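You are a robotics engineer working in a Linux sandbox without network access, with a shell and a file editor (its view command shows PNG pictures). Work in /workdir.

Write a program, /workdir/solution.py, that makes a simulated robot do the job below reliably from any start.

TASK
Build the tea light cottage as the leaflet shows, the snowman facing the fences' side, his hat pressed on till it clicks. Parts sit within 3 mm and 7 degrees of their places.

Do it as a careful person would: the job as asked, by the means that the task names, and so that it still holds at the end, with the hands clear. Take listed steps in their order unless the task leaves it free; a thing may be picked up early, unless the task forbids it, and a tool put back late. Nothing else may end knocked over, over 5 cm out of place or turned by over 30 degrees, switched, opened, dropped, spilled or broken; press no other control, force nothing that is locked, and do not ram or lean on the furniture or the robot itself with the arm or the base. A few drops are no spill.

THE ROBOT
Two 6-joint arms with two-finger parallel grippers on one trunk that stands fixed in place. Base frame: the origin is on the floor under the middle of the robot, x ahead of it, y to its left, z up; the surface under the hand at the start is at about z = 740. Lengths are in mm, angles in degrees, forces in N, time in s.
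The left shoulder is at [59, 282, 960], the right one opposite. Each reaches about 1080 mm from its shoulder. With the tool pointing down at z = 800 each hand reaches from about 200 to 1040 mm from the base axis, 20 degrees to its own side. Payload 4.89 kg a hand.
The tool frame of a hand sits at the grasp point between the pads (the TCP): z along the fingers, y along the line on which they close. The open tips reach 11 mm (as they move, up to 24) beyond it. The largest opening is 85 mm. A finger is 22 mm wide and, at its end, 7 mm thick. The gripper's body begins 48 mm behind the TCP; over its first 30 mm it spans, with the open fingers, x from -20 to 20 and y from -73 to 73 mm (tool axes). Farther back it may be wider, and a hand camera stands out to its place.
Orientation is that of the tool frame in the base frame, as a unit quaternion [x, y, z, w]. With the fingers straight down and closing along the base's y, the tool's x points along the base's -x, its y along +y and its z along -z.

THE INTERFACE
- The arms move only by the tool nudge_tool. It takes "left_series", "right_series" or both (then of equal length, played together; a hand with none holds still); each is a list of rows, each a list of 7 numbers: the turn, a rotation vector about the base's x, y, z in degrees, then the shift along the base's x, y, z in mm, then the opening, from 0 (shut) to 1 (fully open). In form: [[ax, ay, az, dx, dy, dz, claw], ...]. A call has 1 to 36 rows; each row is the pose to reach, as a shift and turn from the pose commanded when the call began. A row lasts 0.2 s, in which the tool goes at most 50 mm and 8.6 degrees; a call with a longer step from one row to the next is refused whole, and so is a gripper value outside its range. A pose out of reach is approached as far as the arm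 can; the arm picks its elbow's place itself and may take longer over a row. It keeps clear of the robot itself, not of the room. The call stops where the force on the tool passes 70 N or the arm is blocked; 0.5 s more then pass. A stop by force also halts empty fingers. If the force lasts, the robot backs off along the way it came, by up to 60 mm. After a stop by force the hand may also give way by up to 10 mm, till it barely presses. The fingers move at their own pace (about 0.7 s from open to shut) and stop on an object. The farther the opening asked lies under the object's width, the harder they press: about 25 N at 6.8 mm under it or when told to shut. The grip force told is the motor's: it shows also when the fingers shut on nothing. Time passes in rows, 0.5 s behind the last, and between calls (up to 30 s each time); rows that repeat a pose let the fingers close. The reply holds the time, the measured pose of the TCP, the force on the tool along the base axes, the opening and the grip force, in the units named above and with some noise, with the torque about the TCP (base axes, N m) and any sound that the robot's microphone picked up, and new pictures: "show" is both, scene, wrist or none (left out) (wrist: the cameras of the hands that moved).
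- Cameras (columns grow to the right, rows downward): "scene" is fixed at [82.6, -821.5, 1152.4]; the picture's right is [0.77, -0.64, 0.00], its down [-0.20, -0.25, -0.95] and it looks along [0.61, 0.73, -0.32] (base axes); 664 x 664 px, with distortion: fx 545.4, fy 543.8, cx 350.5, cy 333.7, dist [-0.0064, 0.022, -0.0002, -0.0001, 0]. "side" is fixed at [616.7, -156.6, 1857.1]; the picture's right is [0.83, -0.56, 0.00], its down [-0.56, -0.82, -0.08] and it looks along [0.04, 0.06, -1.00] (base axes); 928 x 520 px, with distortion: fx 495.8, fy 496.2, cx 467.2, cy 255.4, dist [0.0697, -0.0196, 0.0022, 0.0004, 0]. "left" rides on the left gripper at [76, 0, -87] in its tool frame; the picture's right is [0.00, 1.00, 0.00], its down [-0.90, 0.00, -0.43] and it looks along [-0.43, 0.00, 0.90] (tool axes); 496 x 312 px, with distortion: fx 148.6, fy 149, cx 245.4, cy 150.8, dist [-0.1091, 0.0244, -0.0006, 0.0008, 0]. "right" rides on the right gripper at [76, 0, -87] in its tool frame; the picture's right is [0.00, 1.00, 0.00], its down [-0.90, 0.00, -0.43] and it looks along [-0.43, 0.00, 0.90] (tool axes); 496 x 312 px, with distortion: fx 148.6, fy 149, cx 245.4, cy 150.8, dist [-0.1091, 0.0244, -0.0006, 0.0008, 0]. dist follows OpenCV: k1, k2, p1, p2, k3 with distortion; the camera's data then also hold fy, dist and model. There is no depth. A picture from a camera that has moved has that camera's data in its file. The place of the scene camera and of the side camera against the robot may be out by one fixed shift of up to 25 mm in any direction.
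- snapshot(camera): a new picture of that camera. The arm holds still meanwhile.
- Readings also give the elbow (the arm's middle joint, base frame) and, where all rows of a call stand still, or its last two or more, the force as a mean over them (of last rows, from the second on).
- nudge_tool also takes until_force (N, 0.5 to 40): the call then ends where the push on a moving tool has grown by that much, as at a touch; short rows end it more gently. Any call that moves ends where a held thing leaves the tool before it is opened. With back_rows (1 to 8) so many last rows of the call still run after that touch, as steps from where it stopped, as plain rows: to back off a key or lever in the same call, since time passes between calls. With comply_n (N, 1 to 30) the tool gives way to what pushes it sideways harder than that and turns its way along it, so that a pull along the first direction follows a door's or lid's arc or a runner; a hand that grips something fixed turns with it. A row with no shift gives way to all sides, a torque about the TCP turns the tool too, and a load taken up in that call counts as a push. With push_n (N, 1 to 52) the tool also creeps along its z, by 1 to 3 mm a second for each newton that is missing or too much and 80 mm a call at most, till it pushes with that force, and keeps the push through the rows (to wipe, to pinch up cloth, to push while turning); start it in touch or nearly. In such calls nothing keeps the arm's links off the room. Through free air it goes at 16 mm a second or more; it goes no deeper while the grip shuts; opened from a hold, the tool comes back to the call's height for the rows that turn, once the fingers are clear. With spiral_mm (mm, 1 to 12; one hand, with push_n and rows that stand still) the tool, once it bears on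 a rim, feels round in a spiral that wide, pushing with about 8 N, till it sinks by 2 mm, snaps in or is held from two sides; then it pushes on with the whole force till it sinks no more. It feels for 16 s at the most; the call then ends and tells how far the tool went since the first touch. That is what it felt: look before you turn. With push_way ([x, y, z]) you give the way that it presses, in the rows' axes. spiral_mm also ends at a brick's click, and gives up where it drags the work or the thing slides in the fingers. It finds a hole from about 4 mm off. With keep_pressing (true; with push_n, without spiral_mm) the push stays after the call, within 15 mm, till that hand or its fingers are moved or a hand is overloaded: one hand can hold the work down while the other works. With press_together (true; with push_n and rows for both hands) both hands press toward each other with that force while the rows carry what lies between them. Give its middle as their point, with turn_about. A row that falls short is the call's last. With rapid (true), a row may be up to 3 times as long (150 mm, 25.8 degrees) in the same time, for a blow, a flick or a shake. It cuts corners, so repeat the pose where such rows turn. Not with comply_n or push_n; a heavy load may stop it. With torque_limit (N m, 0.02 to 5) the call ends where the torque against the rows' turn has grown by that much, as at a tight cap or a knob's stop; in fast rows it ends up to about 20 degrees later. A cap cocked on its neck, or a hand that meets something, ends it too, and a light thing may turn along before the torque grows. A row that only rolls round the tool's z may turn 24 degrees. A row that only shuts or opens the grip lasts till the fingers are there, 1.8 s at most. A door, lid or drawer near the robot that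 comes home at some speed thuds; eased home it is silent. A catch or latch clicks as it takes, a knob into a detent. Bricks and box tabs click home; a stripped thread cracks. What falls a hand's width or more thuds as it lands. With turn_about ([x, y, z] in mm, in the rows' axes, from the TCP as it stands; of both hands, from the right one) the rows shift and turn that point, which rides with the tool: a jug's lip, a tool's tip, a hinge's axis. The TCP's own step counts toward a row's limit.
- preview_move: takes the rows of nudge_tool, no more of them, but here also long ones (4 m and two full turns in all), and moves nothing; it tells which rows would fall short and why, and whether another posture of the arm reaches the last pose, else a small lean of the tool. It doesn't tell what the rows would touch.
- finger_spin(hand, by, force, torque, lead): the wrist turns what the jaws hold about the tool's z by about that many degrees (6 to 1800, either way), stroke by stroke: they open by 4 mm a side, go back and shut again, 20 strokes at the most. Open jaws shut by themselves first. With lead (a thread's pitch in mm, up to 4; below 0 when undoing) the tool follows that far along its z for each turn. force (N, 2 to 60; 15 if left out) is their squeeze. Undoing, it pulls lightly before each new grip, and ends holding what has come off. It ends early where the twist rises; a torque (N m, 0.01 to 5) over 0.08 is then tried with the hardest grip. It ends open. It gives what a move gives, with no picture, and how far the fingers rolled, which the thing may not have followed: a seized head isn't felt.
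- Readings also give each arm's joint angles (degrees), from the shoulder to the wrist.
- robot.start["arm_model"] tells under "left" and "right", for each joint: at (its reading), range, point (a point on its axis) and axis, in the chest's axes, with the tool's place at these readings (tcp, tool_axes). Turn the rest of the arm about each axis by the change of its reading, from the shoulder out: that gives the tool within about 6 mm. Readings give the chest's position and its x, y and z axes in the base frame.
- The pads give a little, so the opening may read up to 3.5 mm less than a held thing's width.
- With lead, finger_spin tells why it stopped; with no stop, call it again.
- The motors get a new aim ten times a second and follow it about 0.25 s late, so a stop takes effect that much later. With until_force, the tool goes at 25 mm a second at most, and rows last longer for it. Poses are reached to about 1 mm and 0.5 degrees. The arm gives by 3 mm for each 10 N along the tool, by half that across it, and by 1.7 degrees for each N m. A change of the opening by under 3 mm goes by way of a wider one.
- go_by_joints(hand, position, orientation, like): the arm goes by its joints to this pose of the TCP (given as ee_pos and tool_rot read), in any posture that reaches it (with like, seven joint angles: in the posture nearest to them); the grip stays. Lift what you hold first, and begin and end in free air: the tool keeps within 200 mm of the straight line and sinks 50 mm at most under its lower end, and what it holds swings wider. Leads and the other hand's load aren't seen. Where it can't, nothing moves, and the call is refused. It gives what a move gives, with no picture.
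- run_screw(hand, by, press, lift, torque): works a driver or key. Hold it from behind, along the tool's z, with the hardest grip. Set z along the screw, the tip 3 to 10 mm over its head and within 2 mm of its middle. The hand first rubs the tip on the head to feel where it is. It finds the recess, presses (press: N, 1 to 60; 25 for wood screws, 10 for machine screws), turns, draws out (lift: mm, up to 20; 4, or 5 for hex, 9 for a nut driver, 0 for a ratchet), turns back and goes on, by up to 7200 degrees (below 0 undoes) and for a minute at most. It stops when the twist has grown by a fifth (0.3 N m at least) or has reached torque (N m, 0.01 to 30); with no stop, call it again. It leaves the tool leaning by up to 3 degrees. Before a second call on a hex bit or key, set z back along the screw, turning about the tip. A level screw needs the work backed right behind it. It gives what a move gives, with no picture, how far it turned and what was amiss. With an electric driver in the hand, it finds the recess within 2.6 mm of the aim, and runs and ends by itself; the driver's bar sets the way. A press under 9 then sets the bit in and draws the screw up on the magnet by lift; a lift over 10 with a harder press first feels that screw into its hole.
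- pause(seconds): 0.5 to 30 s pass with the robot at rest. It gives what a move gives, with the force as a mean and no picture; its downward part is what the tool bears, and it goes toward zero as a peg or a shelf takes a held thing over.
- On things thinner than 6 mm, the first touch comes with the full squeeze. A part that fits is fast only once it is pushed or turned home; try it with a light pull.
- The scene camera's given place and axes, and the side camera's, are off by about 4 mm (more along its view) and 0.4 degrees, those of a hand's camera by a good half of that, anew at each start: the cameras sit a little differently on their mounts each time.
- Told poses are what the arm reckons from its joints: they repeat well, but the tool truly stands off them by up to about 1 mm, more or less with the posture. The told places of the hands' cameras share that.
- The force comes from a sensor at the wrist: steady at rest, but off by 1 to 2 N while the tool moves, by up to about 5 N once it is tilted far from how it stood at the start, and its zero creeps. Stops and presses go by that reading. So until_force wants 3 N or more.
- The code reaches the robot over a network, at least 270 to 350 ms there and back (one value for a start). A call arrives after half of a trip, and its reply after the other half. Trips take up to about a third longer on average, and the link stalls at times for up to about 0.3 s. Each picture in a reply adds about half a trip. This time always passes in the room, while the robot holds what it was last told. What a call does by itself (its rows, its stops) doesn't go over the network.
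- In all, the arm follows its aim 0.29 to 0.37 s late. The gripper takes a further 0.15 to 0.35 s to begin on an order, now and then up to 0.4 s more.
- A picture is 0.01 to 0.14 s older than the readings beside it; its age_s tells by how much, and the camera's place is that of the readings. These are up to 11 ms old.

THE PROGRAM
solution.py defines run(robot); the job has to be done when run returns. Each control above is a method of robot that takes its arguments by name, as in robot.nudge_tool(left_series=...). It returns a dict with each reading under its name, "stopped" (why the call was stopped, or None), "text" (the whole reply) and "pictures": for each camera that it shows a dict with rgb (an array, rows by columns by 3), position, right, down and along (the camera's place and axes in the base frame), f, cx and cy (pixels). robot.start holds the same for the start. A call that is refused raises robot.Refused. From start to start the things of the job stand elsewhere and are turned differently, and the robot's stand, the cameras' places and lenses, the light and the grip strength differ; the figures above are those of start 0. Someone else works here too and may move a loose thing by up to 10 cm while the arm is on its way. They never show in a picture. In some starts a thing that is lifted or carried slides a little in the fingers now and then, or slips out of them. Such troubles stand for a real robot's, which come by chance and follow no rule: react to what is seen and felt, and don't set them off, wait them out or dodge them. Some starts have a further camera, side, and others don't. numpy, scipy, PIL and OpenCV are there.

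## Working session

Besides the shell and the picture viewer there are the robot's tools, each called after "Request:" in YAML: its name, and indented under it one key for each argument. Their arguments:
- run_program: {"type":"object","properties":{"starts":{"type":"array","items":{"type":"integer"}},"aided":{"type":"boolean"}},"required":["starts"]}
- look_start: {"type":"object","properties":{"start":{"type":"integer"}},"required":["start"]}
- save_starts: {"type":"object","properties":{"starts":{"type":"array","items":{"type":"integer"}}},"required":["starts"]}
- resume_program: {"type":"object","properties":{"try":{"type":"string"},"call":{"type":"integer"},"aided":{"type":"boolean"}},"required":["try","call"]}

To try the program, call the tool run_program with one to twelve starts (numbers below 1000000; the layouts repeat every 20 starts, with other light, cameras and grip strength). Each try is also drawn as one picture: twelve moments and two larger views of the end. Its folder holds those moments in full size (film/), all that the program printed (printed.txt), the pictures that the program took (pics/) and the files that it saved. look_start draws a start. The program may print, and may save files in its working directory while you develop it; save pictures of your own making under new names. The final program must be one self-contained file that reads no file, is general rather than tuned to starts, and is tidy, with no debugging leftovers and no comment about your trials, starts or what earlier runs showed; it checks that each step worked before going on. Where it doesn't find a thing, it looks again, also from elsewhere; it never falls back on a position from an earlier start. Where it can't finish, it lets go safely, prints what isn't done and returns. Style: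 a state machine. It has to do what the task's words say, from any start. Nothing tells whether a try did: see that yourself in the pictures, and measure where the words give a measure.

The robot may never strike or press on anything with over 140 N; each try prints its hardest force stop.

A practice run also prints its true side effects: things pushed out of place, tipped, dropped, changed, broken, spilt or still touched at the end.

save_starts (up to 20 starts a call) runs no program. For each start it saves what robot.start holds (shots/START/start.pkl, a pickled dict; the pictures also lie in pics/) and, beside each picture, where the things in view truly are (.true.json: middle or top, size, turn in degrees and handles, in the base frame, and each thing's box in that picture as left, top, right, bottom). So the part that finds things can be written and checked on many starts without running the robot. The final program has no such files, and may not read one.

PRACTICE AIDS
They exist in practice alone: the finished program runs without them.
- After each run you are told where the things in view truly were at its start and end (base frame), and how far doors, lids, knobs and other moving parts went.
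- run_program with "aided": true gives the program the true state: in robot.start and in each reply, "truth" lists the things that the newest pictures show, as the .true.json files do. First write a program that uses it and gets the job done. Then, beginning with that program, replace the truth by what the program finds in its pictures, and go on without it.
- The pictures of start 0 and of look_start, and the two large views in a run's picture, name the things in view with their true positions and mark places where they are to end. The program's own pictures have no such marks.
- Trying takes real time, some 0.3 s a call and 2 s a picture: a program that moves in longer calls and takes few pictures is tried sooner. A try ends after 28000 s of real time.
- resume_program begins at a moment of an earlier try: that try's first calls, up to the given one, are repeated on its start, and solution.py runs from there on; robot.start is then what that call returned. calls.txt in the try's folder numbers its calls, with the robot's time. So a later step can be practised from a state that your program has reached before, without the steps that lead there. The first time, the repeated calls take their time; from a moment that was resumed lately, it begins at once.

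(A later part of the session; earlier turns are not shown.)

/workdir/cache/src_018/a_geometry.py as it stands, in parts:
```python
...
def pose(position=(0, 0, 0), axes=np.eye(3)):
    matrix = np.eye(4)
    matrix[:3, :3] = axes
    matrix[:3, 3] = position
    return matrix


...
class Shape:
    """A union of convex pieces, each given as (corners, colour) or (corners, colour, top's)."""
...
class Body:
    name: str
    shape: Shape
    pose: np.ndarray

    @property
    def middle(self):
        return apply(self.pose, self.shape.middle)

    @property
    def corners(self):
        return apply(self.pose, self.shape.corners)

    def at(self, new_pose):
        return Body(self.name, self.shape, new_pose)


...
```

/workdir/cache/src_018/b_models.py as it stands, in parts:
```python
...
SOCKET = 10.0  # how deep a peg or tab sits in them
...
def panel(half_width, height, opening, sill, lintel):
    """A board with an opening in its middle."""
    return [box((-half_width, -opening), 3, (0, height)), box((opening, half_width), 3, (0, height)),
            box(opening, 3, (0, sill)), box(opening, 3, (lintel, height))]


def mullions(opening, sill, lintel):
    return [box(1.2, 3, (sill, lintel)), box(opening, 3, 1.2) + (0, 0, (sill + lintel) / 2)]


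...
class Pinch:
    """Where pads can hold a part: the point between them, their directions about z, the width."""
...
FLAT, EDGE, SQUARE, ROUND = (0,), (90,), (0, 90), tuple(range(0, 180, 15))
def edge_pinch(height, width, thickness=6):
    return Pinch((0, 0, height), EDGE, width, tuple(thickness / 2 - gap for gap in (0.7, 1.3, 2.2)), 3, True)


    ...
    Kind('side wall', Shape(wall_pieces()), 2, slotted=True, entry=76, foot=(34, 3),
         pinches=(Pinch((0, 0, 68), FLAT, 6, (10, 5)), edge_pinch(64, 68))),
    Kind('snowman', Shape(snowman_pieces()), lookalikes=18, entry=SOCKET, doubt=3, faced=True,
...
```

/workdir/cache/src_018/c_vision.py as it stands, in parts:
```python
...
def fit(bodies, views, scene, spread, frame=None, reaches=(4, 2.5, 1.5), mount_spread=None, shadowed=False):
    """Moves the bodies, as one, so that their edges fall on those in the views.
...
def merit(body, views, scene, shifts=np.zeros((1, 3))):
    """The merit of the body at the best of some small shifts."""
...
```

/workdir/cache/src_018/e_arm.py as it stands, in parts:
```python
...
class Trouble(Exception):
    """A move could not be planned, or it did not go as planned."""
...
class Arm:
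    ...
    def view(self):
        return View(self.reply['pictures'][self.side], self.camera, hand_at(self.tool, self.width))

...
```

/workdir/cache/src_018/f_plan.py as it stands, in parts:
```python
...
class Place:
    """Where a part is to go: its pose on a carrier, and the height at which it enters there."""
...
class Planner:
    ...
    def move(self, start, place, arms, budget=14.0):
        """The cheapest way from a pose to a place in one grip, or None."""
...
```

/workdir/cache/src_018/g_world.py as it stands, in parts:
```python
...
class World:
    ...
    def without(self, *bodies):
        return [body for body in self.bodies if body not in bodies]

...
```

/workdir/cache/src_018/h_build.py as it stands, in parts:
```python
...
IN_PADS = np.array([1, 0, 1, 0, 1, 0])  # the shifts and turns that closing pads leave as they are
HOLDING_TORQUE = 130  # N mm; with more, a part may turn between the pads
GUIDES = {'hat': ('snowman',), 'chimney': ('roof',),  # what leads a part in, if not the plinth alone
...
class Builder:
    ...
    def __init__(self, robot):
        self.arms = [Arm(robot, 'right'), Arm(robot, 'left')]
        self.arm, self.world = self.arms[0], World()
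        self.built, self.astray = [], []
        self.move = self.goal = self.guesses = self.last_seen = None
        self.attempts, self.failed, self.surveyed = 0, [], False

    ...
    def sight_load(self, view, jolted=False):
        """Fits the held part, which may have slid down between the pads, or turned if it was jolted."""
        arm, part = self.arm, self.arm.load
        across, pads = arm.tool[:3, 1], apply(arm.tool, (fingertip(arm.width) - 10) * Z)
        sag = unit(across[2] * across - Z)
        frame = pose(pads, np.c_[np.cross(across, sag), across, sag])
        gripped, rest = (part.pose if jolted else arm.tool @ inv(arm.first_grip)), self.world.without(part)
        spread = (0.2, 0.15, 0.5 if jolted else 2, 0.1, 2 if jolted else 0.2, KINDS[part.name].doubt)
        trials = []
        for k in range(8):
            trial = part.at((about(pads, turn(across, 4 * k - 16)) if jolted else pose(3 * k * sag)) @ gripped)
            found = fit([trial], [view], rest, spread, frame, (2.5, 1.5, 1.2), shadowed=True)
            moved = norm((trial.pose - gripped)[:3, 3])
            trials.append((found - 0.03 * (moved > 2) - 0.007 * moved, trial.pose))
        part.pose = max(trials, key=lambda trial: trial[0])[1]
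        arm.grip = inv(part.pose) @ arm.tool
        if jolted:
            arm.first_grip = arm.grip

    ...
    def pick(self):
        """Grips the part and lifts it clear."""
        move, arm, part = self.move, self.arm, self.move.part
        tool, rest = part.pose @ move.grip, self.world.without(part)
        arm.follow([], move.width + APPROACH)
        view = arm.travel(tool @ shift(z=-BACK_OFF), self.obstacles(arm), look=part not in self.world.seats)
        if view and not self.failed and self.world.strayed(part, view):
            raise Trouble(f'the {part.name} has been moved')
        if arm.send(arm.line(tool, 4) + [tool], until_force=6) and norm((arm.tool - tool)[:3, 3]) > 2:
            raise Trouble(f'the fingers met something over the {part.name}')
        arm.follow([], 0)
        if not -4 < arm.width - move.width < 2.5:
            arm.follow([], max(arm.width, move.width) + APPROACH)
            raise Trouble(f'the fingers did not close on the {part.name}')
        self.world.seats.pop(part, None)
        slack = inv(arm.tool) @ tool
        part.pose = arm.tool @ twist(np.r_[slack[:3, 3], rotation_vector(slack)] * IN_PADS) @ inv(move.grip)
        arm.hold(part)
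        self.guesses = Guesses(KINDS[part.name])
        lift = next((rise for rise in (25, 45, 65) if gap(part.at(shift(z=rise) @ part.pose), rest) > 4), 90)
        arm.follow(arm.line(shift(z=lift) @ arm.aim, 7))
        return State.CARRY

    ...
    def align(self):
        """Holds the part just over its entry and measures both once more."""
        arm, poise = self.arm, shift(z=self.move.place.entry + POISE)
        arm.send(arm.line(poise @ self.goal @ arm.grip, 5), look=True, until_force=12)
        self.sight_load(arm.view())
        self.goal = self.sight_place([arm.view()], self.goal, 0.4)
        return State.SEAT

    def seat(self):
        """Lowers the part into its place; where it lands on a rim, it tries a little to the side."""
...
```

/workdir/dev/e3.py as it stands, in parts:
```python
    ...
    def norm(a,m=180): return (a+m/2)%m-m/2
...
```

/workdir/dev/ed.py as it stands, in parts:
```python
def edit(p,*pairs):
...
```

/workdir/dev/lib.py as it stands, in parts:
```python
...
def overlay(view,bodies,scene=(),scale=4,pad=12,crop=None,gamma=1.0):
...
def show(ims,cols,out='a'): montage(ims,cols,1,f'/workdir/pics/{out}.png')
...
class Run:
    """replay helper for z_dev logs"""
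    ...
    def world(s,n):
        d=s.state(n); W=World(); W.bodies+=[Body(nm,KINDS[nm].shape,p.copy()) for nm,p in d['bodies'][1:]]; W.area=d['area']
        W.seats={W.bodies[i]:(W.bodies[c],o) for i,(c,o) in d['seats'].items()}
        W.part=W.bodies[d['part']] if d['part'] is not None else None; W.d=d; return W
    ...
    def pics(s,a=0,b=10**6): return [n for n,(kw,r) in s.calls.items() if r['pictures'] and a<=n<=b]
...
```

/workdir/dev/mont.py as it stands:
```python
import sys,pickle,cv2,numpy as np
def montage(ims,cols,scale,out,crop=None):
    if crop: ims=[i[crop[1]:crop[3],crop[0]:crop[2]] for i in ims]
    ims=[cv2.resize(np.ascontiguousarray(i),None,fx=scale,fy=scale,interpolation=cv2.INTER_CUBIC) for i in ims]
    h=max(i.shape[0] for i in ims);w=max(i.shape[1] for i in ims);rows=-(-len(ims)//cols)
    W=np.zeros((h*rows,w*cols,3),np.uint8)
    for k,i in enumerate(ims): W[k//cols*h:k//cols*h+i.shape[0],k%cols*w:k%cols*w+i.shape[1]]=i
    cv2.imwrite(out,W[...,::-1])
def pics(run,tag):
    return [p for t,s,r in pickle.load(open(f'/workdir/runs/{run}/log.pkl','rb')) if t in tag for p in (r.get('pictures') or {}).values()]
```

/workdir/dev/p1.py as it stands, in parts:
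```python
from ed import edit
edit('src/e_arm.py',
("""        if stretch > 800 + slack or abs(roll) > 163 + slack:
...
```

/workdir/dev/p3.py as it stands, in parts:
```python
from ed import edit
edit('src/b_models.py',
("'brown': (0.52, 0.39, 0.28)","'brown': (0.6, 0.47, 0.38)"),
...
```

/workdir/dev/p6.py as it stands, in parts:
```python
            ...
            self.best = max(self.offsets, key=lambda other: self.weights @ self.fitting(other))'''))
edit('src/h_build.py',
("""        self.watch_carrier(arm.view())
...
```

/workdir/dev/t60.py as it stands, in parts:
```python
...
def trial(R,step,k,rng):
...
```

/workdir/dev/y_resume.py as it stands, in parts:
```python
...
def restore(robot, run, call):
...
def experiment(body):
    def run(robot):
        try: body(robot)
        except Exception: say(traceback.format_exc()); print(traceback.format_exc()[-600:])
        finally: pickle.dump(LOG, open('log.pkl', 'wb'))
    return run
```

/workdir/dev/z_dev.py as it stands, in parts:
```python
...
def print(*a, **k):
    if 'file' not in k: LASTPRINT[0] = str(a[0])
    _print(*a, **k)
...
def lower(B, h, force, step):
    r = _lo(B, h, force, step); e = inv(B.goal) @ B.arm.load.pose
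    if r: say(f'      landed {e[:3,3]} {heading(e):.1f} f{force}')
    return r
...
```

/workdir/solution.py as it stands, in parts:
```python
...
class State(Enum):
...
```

```bash
cd /workdir/dev; cat > e_1.py <<'E'
from ed import edit
edit('src/b_models.py',
 ("pinches=(Pinch((0, 0, 68), FLAT, 6, (10, 5)), edge_pinch(64, 68))","pinches=(Pinch((0, 0, 68), FLAT, 6, (22, 10, 5)), edge_pinch(64, 68))"),
 ("tuple(thickness / 2 - gap for gap in (0.7, 1.3, 2.2))","tuple(thickness / 2 - air for air in (0.7, 1.3, 2.2))"))
edit('src/h_build.py',
 ("""            moved = norm((trial.pose - gripped)[:3, 3])
""","""            moved = min(norm((trial.pose - known)[:3, 3]) for known in (gripped, part.pose))
"""),
 ("self.move = self.goal = self.guesses = self.last_seen = None","self.move = self.goal = self.guesses = self.last_seen = self.left_seat = None"),
 ("        self.world.seats.pop(part, None)\n        slack","        self.left_seat = self.world.seats.pop(part, None)\n        slack"),
 ('''        """Holds the part just over its entry and measures both once more."""
''','''        """Holds the part just over its entry and measures both once more; if it slid far, it goes back."""
'''),
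 ("""        self.sight_load(arm.view())
""","""        self.sight_load(arm.view())
        if arm.slide > FAR_SLIDE and self.left_seat and self.attempts < 3:
            self.move.place, self.left_seat = Place(*self.left_seat, SOCKET), None
            raise Trouble(f'the {arm.load.name} has slid between the pads and needs a new grip')
"""),
 ("HOLDING_TORQUE = 130","FAR_SLIDE = 14\nHOLDING_TORQUE = 130"))
edit('src/e_arm.py',
 ('''    @property
    def slipped(self):''','''    @property
    def slide(self):
        """How far the load has moved between the pads."""
        return norm((inv(self.grip) - inv(self.first_grip))[:3, 3])

    @property
    def slipped(self):'''))
E
python3 e_1.py; cd ..; cat src/a_geometry.py src/d_search.py
```

```text
"""Builds the tea light cottage of the leaflet with two arms and their hand cameras.

Every thing is modelled as a union of convex pieces. The models are found and fitted in the
pictures, and they serve to plan grips and paths that touch nothing else. A state machine takes
each part through finding, picking, aligning, seating and checking. Units: mm, degrees, N.
"""
import contextlib
import functools
import itertools
import re
from dataclasses import dataclass, field, replace
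from enum import Enum, auto

import cv2
import numpy as np
from numpy.linalg import inv, norm
from scipy.spatial import ConvexHull
from scipy.spatial.transform import Rotation

# ------------------------------------------------------------------------------------- poses

X, Y, Z = np.eye(3)


def pose(position=(0, 0, 0), axes=np.eye(3)):
    matrix = np.eye(4)
    matrix[:3, :3] = axes
    matrix[:3, 3] = position
    return matrix


def shift(x=0.0, y=0.0, z=0.0):
    return pose((x, y, z))


def turn(axis, degrees=1.0):
    return pose(axes=Rotation.from_rotvec(np.multiply(axis, degrees), degrees=True).as_matrix())


@functools.lru_cache(maxsize=None)
def turns(count):
    """So many even turns about z."""
    return np.array([turn(Z, 360 * k / count) for k in range(count)])


def least_turn(direction, wanted):
    return pose(axes=Rotation.align_vectors([wanted], [direction])[0].as_matrix())


def about(point, motion):
    return pose(point) @ motion @ pose(np.negative(point))


def apply(matrix, points):
    return np.asarray(points) @ matrix[:3, :3].T + matrix[:3, 3]


def rotation_vector(matrix):
    return Rotation.from_matrix(matrix[:3, :3]).as_rotvec(degrees=True)


def twist(values):
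    """The pose for three shifts and a rotation vector."""
    return pose(values[:3]) @ turn(values[3:])


def heading(matrix):
    return np.degrees(np.arctan2(matrix[1, 0], matrix[0, 0]))


def lean(matrix):
    return np.degrees(np.arccos(np.clip(matrix[2, 2], -1, 1)))


def unit(vectors):
    return vectors / (norm(vectors, axis=-1, keepdims=True) + 1e-12)


# ------------------------------------------------------------------------------------ solids

def box(x, y, z):
    """Corners of a box; each extent is a pair of limits or a half size."""
    limits = [(-span, span) if np.isscalar(span) else span for span in (x, y, z)]
    return np.array(list(itertools.product(*limits)), float)


def plate(outline, half_thickness):
    return np.array([(x, y, z) for x, z in outline for y in (-half_thickness, half_thickness)])


def lathe(profile, sides=20):
    angles = np.arange(sides) * 2 * np.pi / sides
    swell = 2 / (1 + np.cos(np.pi / sides))
    return np.array([(r * swell * np.cos(a), r * swell * np.sin(a), z)
                     for r, z in profile for a in angles])


def mirrored(outline):
    return [(sign * x, z) for x, z in outline for sign in (-1, 1)]


class Shape:
    """A union of convex pieces, each given as (corners, colour) or (corners, colour, top's)."""

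    def __init__(self, pieces):
        planes, colours, edges, edge_faces, triangles, triangle_faces = [], [], [], [], [], []
        self.source, self.pieces = pieces, []
        for corners, *names in pieces:
            hull = ConvexHull(corners)
            faces, face_of = np.unique(hull.equations.round(5) + 0.0, axis=0, return_inverse=True)
            face_of = face_of.ravel() + len(planes)
            for k, j in zip(*np.nonzero(face_of[:, None] < face_of[hull.neighbors])):
                edges.append(corners[np.delete(hull.simplices[k], j)])
                edge_faces.append((face_of[k], face_of[hull.neighbors[k, j]]))
            self.pieces.append(np.arange(len(faces)) + len(planes))
            planes.extend(faces)
            colours.extend(COLOUR_NAMES.index(names[-1 if face[2] > 0.7 else 0]) for face in faces)
            triangles.extend(corners[hull.simplices])
            triangle_faces.extend(face_of)
        self.normals, self.offsets = np.array(planes)[:, :3], np.array(planes)[:, 3]
        self.colours = np.array(colours)
        self.edges, self.edge_faces = np.array(edges), np.array(edge_faces)
        self.creased = self.normals[self.edge_faces].prod(1).sum(1) < 0.85
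        self.triangles, self.triangle_faces = np.array(triangles), np.array(triangle_faces)
        self.hubs = np.array([(piece[0].min(0) + piece[0].max(0)) / 2 for piece in pieces])
        self.spans = np.array([norm(piece[0] - hub, axis=1).max()
                               for piece, hub in zip(pieces, self.hubs)])
        corners = np.vstack([piece[0] for piece in pieces])
        self.corners = corners[ConvexHull(corners).vertices]
        self.middle, self.half = (corners.min(0) + corners.max(0)) / 2, np.ptp(corners, axis=0) / 2
        self.radius = norm(corners - self.middle, axis=1).max()

    def cast(self, eye, rays):
        """Per ray from the eye: the inverse range of the first hit (0: none) and its face."""
        nearness, face = np.zeros(len(rays)), np.zeros(len(rays), int)
        gaps = -(self.normals @ eye + self.offsets) + 1e-9
        scaled = self.normals / gaps[:, None]
        for faces, passing in zip(self.pieces, rays_passing(eye, rays, self.hubs, self.spans)):
            index = np.flatnonzero(passing)
            front, back = faces[gaps[faces] < 0], faces[gaps[faces] > 0]
            if len(index) and len(front):
                entries = scaled[front] @ rays[index].T
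                entry = entries.min(0)
                hit = entry > np.maximum((scaled[back] @ rays[index].T).max(0), nearness[index])
                nearness[index[hit]] = entry[hit]
                face[index[hit]] = front[entries[:, hit].argmin(0)]
        return nearness, face

    def distance(self, points):
        """A lower bound on each point's distance from the shape, negative inside it."""
        heights = self.normals @ points.T + self.offsets[:, None]
        return np.min([heights[faces].max(0) for faces in self.pieces], axis=0)

    def lighting(self):
        """Per face, how much light gets to it: little in a narrow gap."""
        centres = np.array([self.triangles[self.triangle_faces == face].mean((0, 1))
                            for face in range(len(self.normals))])
        free, *beyond = (self.distance(centres + way * self.normals) > 0 for way in (0.5, 5, 8))
        return np.where(free & ~np.all(beyond, axis=0), 0.35, 1)

    def skin(self):
        """Points strewn over the outer surface, their faces and the area that each stands for."""
        random = np.random.default_rng(0)
        a, b, c = self.triangles.transpose(1, 0, 2)
        areas = norm(np.cross(b - a, c - a), axis=1) / 2
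        odds = areas * RARITY[self.colours[self.triangle_faces]]
        pick = random.choice(len(areas), 4000, p=odds / odds.sum())
        points = (random.dirichlet((1, 1, 1), len(pick))[..., None] * self.triangles[pick]).sum(1)
        faces = self.triangle_faces[pick]
        outer = self.distance(points + 0.02 * self.normals[faces]) > 0
        return points[outer], faces[outer], (odds.sum() * areas / odds)[pick][outer] / len(pick)

    def frame(self):
        """Points along all the edges, for tests of clearance."""
        points = np.vstack([np.linspace(a, b, min(int(norm(b - a) / 5), 40) + 2) for a, b in self.edges])
        points = points[self.distance(points) > -0.3]
        return points[np.unique((points / 2.5).round(), axis=0, return_index=True)[1]]


def rays_passing(eye, rays, hubs, spans):
    """For each ball, which of the unit rays pass through it."""
    ways = hubs - eye
    tangents = (ways ** 2).sum(1) - spans ** 2
    return ways @ rays.T > np.where(tangents > 0, np.sqrt(np.abs(tangents)), -1e9)[:, None]


@dataclass(eq=False)
class Body:
    name: str
    shape: Shape
    pose: np.ndarray

    @property
    def middle(self):
        return apply(self.pose, self.shape.middle)

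    @property
    def corners(self):
        return apply(self.pose, self.shape.corners)

    def at(self, new_pose):
        return Body(self.name, self.shape, new_pose)


def gap(body, obstacles, enough=15.0):
    """A lower bound on the body's distance from the obstacles, up to what is enough."""
    middle = body.middle
    for other in obstacles:
        if enough > -3 and norm(other.middle - middle) < body.shape.radius + other.shape.radius + enough:
            for first, second in ((body, other), (other, body)):
                points = apply(inv(second.pose) @ first.pose, first.shape.frame)
                near = (np.abs(points - second.shape.middle) < second.shape.half + enough).all(1)
                if near.any():
                    enough = min(enough, second.shape.distance(points[near]).min())
    return enough


def trace(bodies, eye, rays):
    """Per ray: inverse range, index of the body hit (-1: none), colour class and shaded colour."""
    nearness, owner = np.zeros(len(rays)), np.full(len(rays), -1)
    colour, upness, light = np.zeros(len(rays), int), np.ones(len(rays)), np.ones(len(rays))
    passes = rays_passing(eye, rays, np.array([body.middle for body in bodies]),
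                          np.array([body.shape.radius for body in bodies]))
    for k, (body, passing) in enumerate(zip(bodies, passes)):
        index = np.flatnonzero(passing)
        if len(index):
            near, face = body.shape.cast(apply(inv(body.pose), eye), rays[index] @ body.pose[:3, :3])
            hit = near > nearness[index]
            index, face = index[hit], face[hit]
            nearness[index], owner[index], colour[index] = near[hit], k, body.shape.colours[face]
            upness[index], light[index] = body.shape.normals[face] @ body.pose[2, :3], body.shape.lighting[face]
    shade = np.minimum(np.maximum(1 - RELIEF[colour] * (1 - upness), 0.45), light)
    return nearness, owner, colour, ALBEDO[colour] * shade[:, None]


# ------------------------------------------------------------------------------------ search

def hue(colours):
    return np.diff(colours, axis=-1) / (colours.sum(-1, keepdims=True) + 0.2)


def table_white(views):
    """The table's colour in a camera; where it is overexposed, the dark hand tells the level."""
    colours = np.vstack([view.rgb[:150:3, 100:-100:3].reshape(-1, 3) for view in views]).astype(float)
    bright = colours.mean(1) > 0.7 * np.percentile(colours.mean(1), 80)
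    white = np.median(colours[bright & (np.ptp(colours, axis=1) < 0.22 * colours.max(1))], axis=0)
    hand = np.median([view.rgb[-25:, 230:270] for view in views])
    return np.maximum(white, 5 * hand) if white.max() > 250 else white


def table_area(views):
    """The two opposite corners of the light table top, as far as the views show it."""
    x, y = np.mgrid[200:1150:10, -900:900:10]
    points = np.dstack([x, y, np.full(x.shape, TABLE_Z)])
    votes = np.zeros(x.shape)
    for view in views:
        pixels = view.project(points)
        colours = sample(view.image, pixels)
        plain = (norm(hue(colours), axis=2) < 0.02) & (colours.mean(2) > 0.7)
        votes += np.where(plain, 1, -1) * (view.holds(pixels) & (pixels[..., 1] < view.size[1] / 2))
    _, labels = cv2.connectedComponents(cv2.erode((votes > 0).astype('u1'), np.ones((3, 3))))
    sizes = np.bincount(labels.ravel()) * (np.arange(labels.max() + 1) > 0)
    top = points[(sizes > 0.2 * sizes.max())[labels], :2]
    near, right = top.min(0) - 15
    return np.array([(near, right), (top[:, 0].max() + 10, right + TABLE_WIDTH)])


def within(area, points):
    return ((points[..., :2] > area[0]) & (points[..., :2] < area[1])).all(-1)


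class Evidence:
    """For each pixel of a view, how well each colour explains what the known things don't."""

    def __init__(self, view, scene, area):
        self.view, self.maps = view, {}
        self.rays = pixel_rays(view.lens, *view.size).reshape(-1, 3) @ view.pose[:3, :3].T
        self.nearness, self.expected = np.zeros(len(self.rays)), np.zeros(self.rays.shape, 'f4')
        ranges = (TABLE_Z - view.eye[2]) / np.minimum(self.rays[:, 2], -1e-3)
        self.on_table = within(area, view.eye + self.rays * ranges[:, None])
        self.plain = np.zeros(len(self.rays), bool)
        self.hues, self.brightness = hue(view.image), view.image.mean(2)
        self.usable = self.explained = None
        self.add([view.hand, *scene])

    def grid(self, values):
        return values.reshape(*self.view.size[::-1], *values.shape[1:]).astype('f4')

    def add(self, bodies):
        nearness, _, classes, colours = trace(bodies, self.view.eye, self.rays)
        covered = nearness > self.nearness
        if covered.any():
            self.nearness[covered], self.expected[covered] = nearness[covered], colours[covered]
            self.plain[covered] = PLAIN[classes[covered]]
            self.maps, self.explained = {}, None

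    def explain(self):
        expected = self.view.exposed(cv2.GaussianBlur(self.grid(self.expected), (0, 0), 1.0))
        hues, brightness = hue(expected).astype('f4'), expected.mean(2).astype('f4')
        ratio = (self.brightness + 0.1) / (brightness + 0.1)
        shade = cv2.medianBlur((100 * ratio.clip(0.6, 1.2)).astype('u1'), 41) / np.float32(100)
        hue_slack, slack = (cv2.morphologyEx(values, cv2.MORPH_GRADIENT, np.ones((3, 3)))
                            for values in (hues, np.log(brightness + 0.1)))
        error = (((self.hues - hues) / (0.011 + 0.7 * hue_slack + 0.1 * np.abs(hues))) ** 2).sum(2)
        error += (np.log(ratio / shade) / (0.08 + 0.7 * slack)) ** 2
        self.explained = np.exp(-error / 2)
        self.usable = cv2.erode(self.grid(self.plain & self.on_table), np.ones((5, 5)))

    def of(self, colour):
        if self.explained is None:
            self.explain()
        if colour not in self.maps:
            albedo = ALBEDO[colour]
            shade = (self.brightness / albedo.mean()).clip(0.4, 1.3)
            nearest = self.view.exposed(shade[..., None] * albedo).astype('f4')
            slack = 0.008 + 0.3 * norm(hue(albedo)) + 0.004 / (self.brightness[..., None] + 0.05)
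            error = (((self.hues - hue(nearest)) / slack) ** 2).sum(2)
            error += ((self.brightness - nearest.mean(2)) / 0.08) ** 2
            like, explained = np.exp(-error / 2).astype('f4'), self.explained
            self.maps[colour] = self.usable * ((1 - explained) * (1.2 * like - 0.2)
                                               + explained * (0.85 * like - 1))
        return self.maps[colour]

    def support(self, shape, poses, count):
        """The evidence for each pose, summed over so many points of the shape's skin."""
        points, faces, areas = (values[:count] for values in shape.skin)
        totals = np.zeros(len(poses))
        local = (inv(self.view.pose) @ poses).astype('f4')
        middles = local[:, :3, :3] @ shape.middle + local[:, :3, 3]
        seen = np.flatnonzero(self.view.holds(self.view.project_local(*middles.T), -shape.radius / 2))
        if len(seen):
            axes, origins = local[seen, :3, :3], local[seen, :3, 3:]
            spots = axes @ points.T.astype('f4') + origins
            facing = -(spots * (axes @ shape.normals[faces].T.astype('f4'))).sum(1)
            ranges = np.sqrt((spots ** 2).sum(1))
            pixels = self.view.project_local(*spots.transpose(1, 0, 2))
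            column, row = (pixels.clip(0, self.view.size - 1) + 0.5).astype('i4').transpose(2, 0, 1)
            index = row * self.view.size[0] + column
            weights = np.maximum(facing, 0) / ranges ** 3 * self.view.holds(pixels)
            weights *= self.nearness[index] * (ranges - 4) < 1
            for colour in np.unique(shape.colours[faces]):
                own = shape.colours[faces] == colour
                totals[seen] += (self.of(colour).ravel()[index[:, own]] * weights[:, own]) @ areas[own]
        return totals * self.view.lens[0] ** 2 * len(shape.skin[0]) / len(points)


@functools.lru_cache(maxsize=None)
def resting_poses(name):
    """The ways a part can rest on a level surface at z = 0, upright first."""
    corners = KINDS[name].shape.corners
    planes, poses = ConvexHull(corners).equations, [shift(z=-corners[:, 2].min())]
    for fall in KINDS[name].falls:
        plane = planes[np.argmin(planes[:, :3] @ turn(fall)[2, :3])]
        poses.append(shift(z=-plane[3]) @ least_turn(plane[:3], -Z))
    return np.array(poses)


class Search:
    """Finds things in a set of views, given what is known of the scene."""

    def __init__(self, views, scene, area):
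        self.views, self.scene, self.area = views, list(scene), area
        self.evidence = [Evidence(view, scene, area) for view in views]
        self.random = np.random.default_rng(len(scene))

    def add(self, body):
        self.scene.append(body)
        for evidence in self.evidence:
            evidence.add([body])

    def support(self, shape, poses, count):
        total = sum(evidence.support(shape, poses, count) for evidence in self.evidence)
        return np.where(within(self.area, poses[:, :3, 3]), total, -1e9)

    def proposals(self, kind, stances, count):
        """Poses that put a point of the skin behind a pixel that speaks for its colour."""
        points, faces, _ = kind.shape.skin
        colours, batches = kind.shape.colours[faces], []
        for colour in np.unique(colours):
            own = points[colours == colour]
            odds = np.array([cv2.blur(evidence.of(colour), (3, 3))[::2, ::2]
                             for evidence in self.evidence]).clip(0).astype(float) ** 2 + 1e-9
            size = int(count * (len(own) / len(points) + 1 / len(set(colours))) / 2)
            which, row, column = np.unravel_index(
                self.random.choice(odds.size, size, p=odds.ravel() / odds.sum()), odds.shape)
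            poses = stances[self.random.integers(len(stances), size=size)]
            turns = np.outer(self.random.uniform(-kind.swivel, kind.swivel, size), Z)
            poses[:, :3, :3] = Rotation.from_rotvec(turns, degrees=True).as_matrix() @ poses[:, :3, :3]
            spots = (poses[:, :3, :3] @ self.random.choice(own, size)[..., None])[..., 0] + poses[:, :3, 3]
            for k, view in enumerate(self.views):
                rays = view.rays(2.0 * np.c_[column, row][which == k])
                ranges = (spots[which == k, 2] - view.eye[2]) / np.minimum(rays[:, 2], -1e-3)
                poses[which == k, :3, 3] += view.eye + rays * ranges[:, None] - spots[which == k]
            batches.append(poses)
        return np.concatenate(batches)

    def climb(self, kind, poses, tilting):
        """Improves each pose by random steps that grow shorter."""
        shape, reach = kind.shape, 3 + kind.shape.radius / 8
        spread = np.array([reach, reach, 3 * tilting, 10 * tilting, 10 * tilting, kind.swivel / 13])
        for scale in (1, 0.8, 0.6, 0.45, 0.3, 0.2, 0.12):
            steps = self.random.normal(size=(len(poses), 20, 6)) * spread * scale
            steps[:, 0] = 0
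            trials = np.repeat(poses, 20, axis=0)
            middles = trials[:, :3, :3] @ shape.middle + trials[:, :3, 3] + steps.reshape(-1, 6)[:, :3]
            trials[:, :3, :3] = (Rotation.from_rotvec(steps.reshape(-1, 6)[:, 3:], degrees=True).as_matrix()
                                 @ trials[:, :3, :3])
            trials[:, :3, 3] = middles - trials[:, :3, :3] @ shape.middle
            scores = self.support(shape, trials, 300).reshape(-1, 20)
            poses = trials[np.arange(len(poses)) * 20 + scores.argmax(1)]
        return poses, scores.max(1)

    def possible(self, shape, poses):
        """Those of the poses in which the shape neither floats nor is sunk into a known thing."""
        points = np.r_[[shape.middle], shape.skin[0][:40]] @ poses[:, :3, :3].transpose(0, 2, 1)
        points[:, 0, 2] = (poses[:, 2, :3] @ shape.corners.T).min(1) - 5
        points += poses[:, None, :3, 3]
        inside = np.zeros(points.shape[:2], bool)
        for body in self.scene:
            near = norm(points - body.middle, axis=2) < body.shape.radius
            inside[near] |= body.shape.distance(apply(inv(body.pose), points[near])) < -2
        faults = inside[:, 1:].mean(1) + ~inside[:, 0]
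        return poses[faults <= max(0.15, faults.min())]

    def best(self, kind, stances, tilting):
        """The merit of that body of this kind which explains the views best."""
        shape = kind.shape
        poses = self.proposals(kind, stances, 6000)
        poses = self.possible(shape, poses[np.argsort(-self.support(shape, poses, 60))[:1500]])[:600]
        poses = distinct(shape, poses, self.support(shape, poses, 300), 24, 2)
        poses, scores = self.climb(kind, poses, False)
        count = 14 if shape.radius < 70 else 6
        trials = [(placed, False) for placed in distinct(shape, poses, scores, count, 2)]
        if tilting:
            poses, scores = self.climb(kind, distinct(shape, poses, scores, 8, 3), True)
            trials += [(placed, True) for placed in distinct(shape, poses, scores, 4, 2)]
        slid, shifts = [], grid(18, 1.5) if shape.radius < 70 else grid(90, 3)
        for placed, free in trials:
            body = Body(kind.name, shape, placed)
            slid.append((merit(body, best_views(body, self.views, 3), self.scene, shifts), free))
        results = []
        for found, free in sorted(slid, key=lambda trial: -trial[0].share)[:4]:
            body, views = found.body, best_views(found.body, self.views, 4)
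            fit([body], views, self.scene, (4, 4, 4 * free, 8 * free, 8 * free, 8), reaches=(4, 3, 2))
            results.append((merit(body, views, self.scene).share - 0.03 * free, body))
        body = max(results, key=lambda result: result[0])[1]
        views = best_views(body, self.views, 4)
        body.pose = likeliest_turn(body, views, self.scene)
        return merit(body, views, self.scene)


def distinct(shape, poses, scores, count, per_place):
    """The best poses, but only a few of them from any one place."""
    middles = poses[:, :3, :3] @ shape.middle + poses[:, :3, 3]
    chosen, near = [], max(20, shape.radius / 7)
    for k in np.argsort(-scores):
        if len(chosen) < count and (norm(middles[chosen] - middles[k], axis=1) < near).sum() < per_place:
            chosen.append(k)
    return poses[chosen]


def best_views(body, views, count):
    """The views that show the most of a body."""
    points = apply(body.pose, body.shape.skin[0][:60])

    def shown(view):
        rays = points - view.eye
        free = trace([view.hand], view.eye, unit(rays))[0] * norm(rays, axis=1) < 1
        return (free & view.holds(view.project(points))).mean() / norm(body.middle - view.eye)

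    return sorted(views, key=shown, reverse=True)[:count]


def likeliest_turn(body, views, scene):
    """The body's pose, turned to that one of its nearly equal aspects which the views show."""
    scene = [other for other in scene if other is not body]
    trials = [body.at(body.pose @ roll) for roll in turns(KINDS[body.name].lookalikes)]
    if len(trials) > 1:
        trials.sort(key=lambda trial: -merit(trial, views, scene).gain)
    return trials[0].pose
```

```bash
cd /workdir; cat dev/y_resume.py; ls dev/e*.py; tail -20 $(ls -t dev/e[0-9]*.py | head -1)
```

```text
# ======== DEV: rebuild the Builder from a logged moment ========
def restore(robot, run, call):
    L = pickle.load(open(f'/workdir/runs/{run}/log.pkl', 'rb'))
    d = [x for x in L if x[0] == 'state' and x[1] <= call][-1][3]
    start = dict(L[0][3]); start.update({k: v for k, v in robot.start.items() if k != 'pictures'})
    fake = dict(right=(1, 0, 0), down=(0, 1, 0), along=(0, 0, 1), position=(0, 0, 0))
    start['pictures'] = dict(left=fake, right=fake)
    spy = Spy(robot); spy.start = start; spy.n = call
    LOG.append(('start', 0, None, L[0][3]))
    B = Builder(spy); W = B.world; BB.append(B)
    W.bodies += [Body(nm, KINDS[nm].shape, p.copy()) for nm, p in d['bodies'][1:]]
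    W.area = d['area']; W.enclose(); B.surveyed = True
    W.seats = {W.bodies[i]: (W.bodies[c], o) for i, (c, o) in d['seats'].items()}
    B.built = [W.bodies[i] for i in d['built']]
    for a in B.arms:
        a.camera.mount, a.camera.white = d['cams'][a.side]
        a.opening = OPEN if a.width > 84 else a.width
        if a.side == d['side']: B.arm = a
    if d['part'] is not None and B.arm.reply[B.arm.side + '_gripper_force'] > 5:
        part, a = W.bodies[d['part']], B.arm
        a.hold(part); a.grip, a.first_grip, a.opening = d['grip'], d['first_grip'], 0
        a.read(start)
        name, offset = STEPS[len(B.built)]
        outward = unit((offset[:3, 3] - STEPS[0][1][:3, 3]) * (1, 1, 0))
        B.move = Move(part, Place(B.plinth, d['offset'], KINDS[name].entry, True, 16 * outward), a, a.grip, a.width, 0)
        B.goal, B.guesses = d['goal'], Guesses(KINDS[name])
    LOG.append(('state', call, 'restore', snapshot_state(B)))
    return B
def experiment(body):
    def run(robot):
        try: body(robot)
        except Exception: say(traceback.format_exc()); print(traceback.format_exc()[-600:])
        finally: pickle.dump(LOG, open('log.pkl', 'wb'))
    return run
dev/e1.py
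dev/e2.py
dev/e3.py
dev/e4.py
dev/e5.py
dev/e6.py
dev/e_1.py
dev/ed.py
    B = restore(robot, '011_start7', 161); a = B.arm
    def dev(tag):
        e = inv(B.goal) @ a.load.pose; d = (a.tool - a.aim)[:3, 3]
        say(tag, 'foot', e[:3, 3], round(heading(e), 2), 'F', a.reply['left_contact_force'], a.reply['left_torque'])
    def steer(target, gain):
        for k in range(6):
            miss = (target - a.load.pose)[:3, 3]
            if norm(miss * (1, 1, 0.2)) < 0.2: break
            a.send(a.line(pose(miss * (gain if norm(miss) < 1.5 else 1)) @ a.aim))
        return k
    for v in (0.3, 0.5, 0.7, 0.9, 1.1, -0.5, -0.7, -0.9, 0.6, 0.8, -0.8, 1.0):
        top = shift(z=76 + 1.5) @ B.goal @ shift(-0.4, v)
        a.send(a.line(top @ a.grip, 3)); k = steer(top, 0.5); dev(f'--- {v} steer {k}')
        for force in (3, 4.5, 6, 8):
            st = a.send(a.line(shift(z=68 - B.height()) @ a.aim, 0.35), until_force=force); dev(f'  peck {force} {bool(st)}')
            if not st or B.height() > 74.5: break
        a.send([a.aim], look=True)
        say('  ', [(t['name'][-9:], t['centre'], t['tilt']) for t in TRUTH if t['tilt'] > 0.5 and 'roof' not in t['name']])
        a.send(a.line(shift(z=78 - B.height()) @ a.aim, 3))
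run = experiment(body)
```

```bash
cd /workdir; cat > dev/e7.py <<'E'
def body(robot):
    B = restore(robot, '018_start27', 217)
    L = pickle.load(open('/workdir/runs/018_start27/log.pkl', 'rb'))
    d = [x for x in L if x[0] == 'state' and x[1] <= 212][-1][3]; c, o = d['seats'][d['part']]
    B.left_seat = B.world.bodies[c], o
    state = State.CARRY
    while len(B.built) < 10 and state is not State.FINISH:
        try: state = getattr(B, state.name.lower())()
        except Trouble as t:
            print(t); B.attempts += 1; state = State.RECOVER
run = experiment(body)
E
cat src/*.py dev/z_dev.py dev/y_resume.py dev/e7.py > solution.py
```

```text
(no output)
```

Request:
resume_program:
  try: "018_start27"
  call: 217
  aided: true

```text
start 27: the program ran to its end; ended at 1052 s after 69 calls; force stops 0; side effects: none; picture: runs/019_start27/film.png
truly, at the start (base frame, mm): cottage plinth middle [592.0, -39.0, 752.0], turned 14.0 degrees; battery tea light middle [640.0, -493.0, 757.0], turned 180.0 degrees; grooved corner post middle [497.0, 323.0, 789.0], turned -75.0 degrees; grooved corner post middle [513.0, 263.0, 789.0], turned -75.0 degrees; grooved corner post middle [529.0, 203.0, 789.0], turned -75.0 degrees; grooved corner post middle [545.0, 143.0, 789.0], turned -75.0 degrees; door gable middle [696.0, 218.0, 807.0], turned -75.0 degrees; window gable middle [665.0, 334.0, 807.0], turned -75.0 degrees; cottage side wall middle [624.0, 199.0, 785.0], turned -75.0 degrees; standing fir middle [722.0, -229.0, 796.0], turned -88.0 degrees; picket fence middle [602.0, -234.0, 768.0], turned -88.0 degrees; cottage side wall middle [593.0, 315.0, 785.0], turned -75.0 degrees; standing fir middle [662.0, -232.0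, 796.0], turned -88.0 degrees; picket fence middle [547.0, -237.0, 768.0], turned -88.0 degrees; gingham roof middle [526.0, -511.0, 791.0], turned 84.0 degrees; red chimney middle [483.0, -295.0, 770.0], turned 75.0 degrees
truly, at the end (base frame, mm): cottage plinth middle [592.0, -39.0, 752.0], turned 14.0 degrees; battery tea light middle [587.0, -17.0, 777.0], turned -173.0 degrees; grooved corner post middle [552.0, -68.0, 792.0], turned 14.0 degrees; grooved corner post middle [640.0, -46.0, 792.0], turned 104.0 degrees; grooved corner post middle [621.0, 32.0, 792.0], turned -166.0 degrees; grooved corner post middle [533.0, 10.0, 792.0], turned -78.0 degrees; door gable middle [596.0, -57.0, 821.0], turned 14.0 degrees; window gable middle [577.0, 20.0, 821.0], turned 14.0 degrees; cottage side wall middle [630.0, -7.0, 799.0], turned -76.0 degrees; standing fir middle [722.0, -229.0, 796.0], turned -88.0 degrees; picket fence middle [602.0, -234.0, 768.0], turned -88.0 degrees; cottage side wall middle [542.0, -28.0, 799.0], turned -76.0 degrees; standing fir middle [662.0, -232.0, 796.0], turned -88.0 degrees; picket fence middle [547.0, -237.0, 768.0], turned -88.0 degrees; gingham roof middle [526.0, -511.0, 791.0], turned 84.0 degrees; red chimney middle [483.0, -295.0, 770.0], turned 75.0 degrees
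the side wall has slid between the pads and needs a new grip
the side wall has slipped
```

```bash
cd /workdir; cut -c1-180 runs/019_start27/dev.txt | head -70
```

```text
    load foot[ 0.1  0.2 16.8] rot[-0.   0.1 -0.2] [err [ 0.5 -1.3 -0.6] yaw 0 tilt 0/1]
    place d[ 0.5 -0.8 -0.4] q0.81
    load foot[ 0.   0.1 17.3] rot[-0.   0.  -0.1] [err [ 0.6 -1.2 -1.4] yaw -0 tilt 0/1]
c220 recover->CARRY 0s the side wall has slid between the pads and needs a new grip
    c221 [] z950.6 F[-1.0, -0.7, 0.2] T[0.08, -0.1, 0.0] w0.0 stopped in row 11 (left hand): the held thing left the tool; the commanded pose is now the measured one heard: thud
c222 recover->SEARCH 0s the side wall has slipped
    best side wall sh0.96 g3061 [722.8 202.3 759. ] l90 2s
c225 search->CHOOSE 3s 
c225 choose->LOOK 2s === 8 side wall left cost 10.4 final False
    settle side wall sh0.94 [722.6 202.1 759.3] -70 l90
    settle side wall sh0.95 [722.7 202.  759.5] -70 l90
c232 look->PICK 4s [722.7 202.  759.5] l90 [err [-0.  -0.1  0.5] yaw -0 tilt 90/90] slant 45 w68
c237 pick->CARRY 0s w 67.6
    load foot[-0.9  0.2  1.4] rot[-0.3  0.2  0.2] [err [ 0.3 -0.9 -0.8] yaw -0 tilt 0/180]
    place d[0.2 0.2 0.2] q0.95
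    load foot[-1.8  0.2  1.6] rot[-0.3 -0.2  0.2] [err [-0.1 -0.8 -0.9] yaw -0 tilt 0/180]
    place d[0.1 0.1 0.2] q0.99
    c241 [3] z825.3 F[0.1, -0.5, -1.8] T[0.01, 0.24, -0.06] w67.6 F-STOP 
      landed [ 0.2 -0.2  8.2] 0.2 f3
c242 seat->ALIGN 0s height 15.6 side [ 0.5 -0.4] 0.2
    load foot[-1.1  0.2  1.4] rot[-0.3  0.1  0.2] [err [ 0.2 -0.7 -0.5] yaw -0 tilt 1/179]
    place d[0.1 0.2 0.2] q0.98
    c246 [6] z815.7 F[-0.4, -0.6, -1.4] T[-0.01, 0.2, -0.06] w67.6 F-STOP 
      landed [-0.6  0.3 -1. ] 0.0 f6
c246 seat->CHECK 0s height -1.0 side [-0.6  0.3] 0.0
    place d[0.3 0.1 0. ] q0.84
    placed side wall d1.2 a1.3 [-0.1  1.1 -0.9] [ 1.  -0.7 -0.2] q0.86
    in_place True sh0.91
c249 check->CHOOSE 0s 
c249 choose->LOOK 0s === 8 side wall left cost 1.4 final True
c251 look->PICK 0s [592.  314.3 745.9] l0 [err [-0.9 -0.7 -0.1] yaw -0 tilt 0/180] slant 0 w6
c256 pick->CARRY 0s w 6.1
    load foot[-0.1  0.3  0.7] rot[-0.  -0.   0.2] [err [-0.4 -0.2 -0.9] yaw -0 tilt 0/180]
    place d[ 0.2 -0.6 -0.2] q0.76
    load foot[-0.1  0.3  0.7] rot[-0.  -0.   0.1] [err [-0.7 -0.2 -0.9] yaw -0 tilt 0/180]
    place d[-0.  -0.9 -0.1] q0.76
    c262 [6] z830.7 F[-0.1, -0.3, 0.1] T[0.05, -0.05, -0.01] w6.1 F-STOP 
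      landed [ 0.3  0.1 -0.6] 0.1 f6
c262 seat->CHECK 0s height -0.6 side [0.3 0.1] 0.1
    place d[ 0.3 -1.3 -0.3] q0.85
    placed side wall d0.8 a0.7 [ 0.4  0.5 -0.3] [0.2 0.5 0.4] q0.80
    in_place True sh0.91
c265 check->CHOOSE 0s 
c265 choose->LOOK 1s === 9 snowman right cost 2.5 final True
    settle snowman sh0.65 [ 378.7 -160.6  741.1] -14 l0
    settle snowman sh0.65 [ 378.7 -160.6  741.1] -14 l0
    settle snowman sh0.64 [ 378.7 -160.6  741.1] -14 l0
    settle snowman sh-0.66 [ 416.1 -145.3  755.9] -51 l90
    settle snowman sh-0.62 [ 343.1 -151.1  756.1] 86 l90
    settle snowman sh0.69 [ 378.8 -160.6  741.1] -14 l0
    settle snowman sh0.69 [ 378.8 -160.6  741.1] -14 l0
    settle snowman sh0.69 [ 378.7 -160.6  741. ] -14 l0
    settle snowman sh-0.43 [ 345.2 -140.   755.6] 51 l90
    settle snowman sh-0.40 [ 356.3 -128.   755.7] 42 l90
c272 look->PICK 25s [ 378.8 -160.6  741.1] l0  slant 15 w32
    strayed False sh0.66
c277 pick->CARRY 0s w 31.6
    load foot[-0.1  0.1 -0.2] rot[0.  0.  0.1] 
    place d[ 0.1 -0.6  0.2] q0.77
    load foot[-0.1  0.1 -0.1] rot[-0.  -0.  -0.1] 
    place d[-0.2 -0.3  0.3] q0.79
    c283 [6] z789.8 F[0.7, 0.2, 1.8] T[-0.04, 0.05, 0.04] w31.6 F-STOP 
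      landed [ 0.1  0.1 -0.2] 0.2 f6
c283 seat->CHECK 0s height -0.2 side [0.1 0.1] 0.2
    place d[ 0.2 -0.4  0.2] q0.90
    placed snowman d0.5 a1.4 [ 0.1 -0.8  0.5] [-1.1 -0.2  0.8] q0.63
    in_place True sh0.68
c286 check->CHOOSE 1s 
```

```bash
cd /workdir/dev; export OMP_NUM_THREADS=1 OPENBLAS_NUM_THREADS=1; cat > t82.py <<'E'
from lib import *
def wall(sill,lintel): return Shape([(piece,'red') for piece in panel(34,78,14,sill,lintel)+mullions(14,sill,lintel)])
def scan(label,p,V,rest):
    o=[]
    for c in (37,38,39,40,41,42):
        t=Body('side wall',wall(c-17,c+17),p.pose.copy()); f=fit([t],V,rest,(1,1,1,1,1,1),reaches=(2.5,1.5,1.5)); m=merit(t,V,rest); o.append(f'{c}:{f:.2f}/{m.share:.3f}')
    print(label,*o)
Q=Run('019_start27'); W=Q.world(233); V=[Q.view(n) for n in Q.pics(226,232)]; scan('lying',W.part,V,W.without(W.part))
ims=[overlay(v,[W.part],W.bodies,400) for v in V[:3]]
W=Q.world(252); V=[Q.view(n) for n in Q.pics(247,251)]; scan('flipped in slot',W.part,V,W.without(W.part))
for name in ('018_start22','018_start25','018_start26','018_start28'):
    Q=Run(name)
    for i,(n,k,d) in enumerate(Q.states):
        if k=='look' and d['part'] is not None and d['bodies'][d['part']][0]=='side wall':
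            W=Q.world(n+1); V=[Q.view(m) for m in Q.pics(Q.states[i-1][0]+1,n)]; scan(name,W.part,V,W.without(W.part))
    ims.append(overlay(V[0],[W.part],W.bodies,400))
show(ims[:6],3)
E
python3 t82.py; grep -h "side wall" -A0 /dev/null; python3 - <<'E'
import json,glob
f=sorted(glob.glob('/workdir/shots/0/pics/*.true.json'))[0]
for t in json.load(open(f)) if isinstance(json.load(open(f)),list) else json.load(open(f)).get('things',[]):
    if 'wall' in t['name']: print(t)
E
```

```text
lying 37:0.79/0.957 38:0.86/0.959 39:0.79/0.957 40:0.75/0.949 41:0.72/0.936 42:0.69/0.926
flipped in slot 37:0.83/0.946 38:0.84/0.946 39:0.85/0.947 40:0.86/0.944 41:0.85/0.944 42:0.83/0.943
018_start22 37:0.89/0.947 38:0.89/0.947 39:0.89/0.947 40:0.89/0.947 41:0.89/0.947 42:0.89/0.947
018_start22 37:0.89/0.932 38:0.89/0.932 39:0.89/0.932 40:0.89/0.932 41:0.89/0.932 42:0.89/0.932
018_start25 37:0.87/0.945 38:0.89/0.945 39:0.87/0.945 40:0.89/0.945 41:0.88/0.945 42:0.89/0.945
018_start25 37:0.91/0.950 38:0.90/0.950 39:0.90/0.950 40:0.90/0.950 41:0.91/0.950 42:0.90/0.951
018_start26 37:0.88/0.887 38:0.89/0.887 39:0.87/0.888 40:0.88/0.888 41:0.87/0.887 42:0.88/0.887
018_start26 37:0.88/0.910 38:0.88/0.910 39:0.88/0.909 40:0.89/0.909 41:0.88/0.909 42:0.88/0.909
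018_start28 37:0.88/0.907 38:0.89/0.906 39:0.89/0.906 40:0.89/0.906 41:0.89/0.906 42:0.89/0.906
018_start28 37:0.87/0.922 38:0.87/0.921 39:0.87/0.921 40:0.87/0.921 41:0.87/0.922 42:0.87/0.921
{'name': 'cottage side wall', 'centre': [670.0, 206.0, 785.0], 'size': [68.0, 6.0, 78.0], 'yaw': -95.0, 'tilt': 0, 'foot_top_z': [746.0, 824.0], 'box': [196, 129, 231, 144]}
{'name': 'cottage side wall', 'centre': [682.0, 326.0, 785.0], 'size': [68.0, 6.0, 78.0], 'yaw': -95.0, 'tilt': 0, 'foot_top_z': [746.0, 824.0], 'box': [250, 134, 280, 149]}
```

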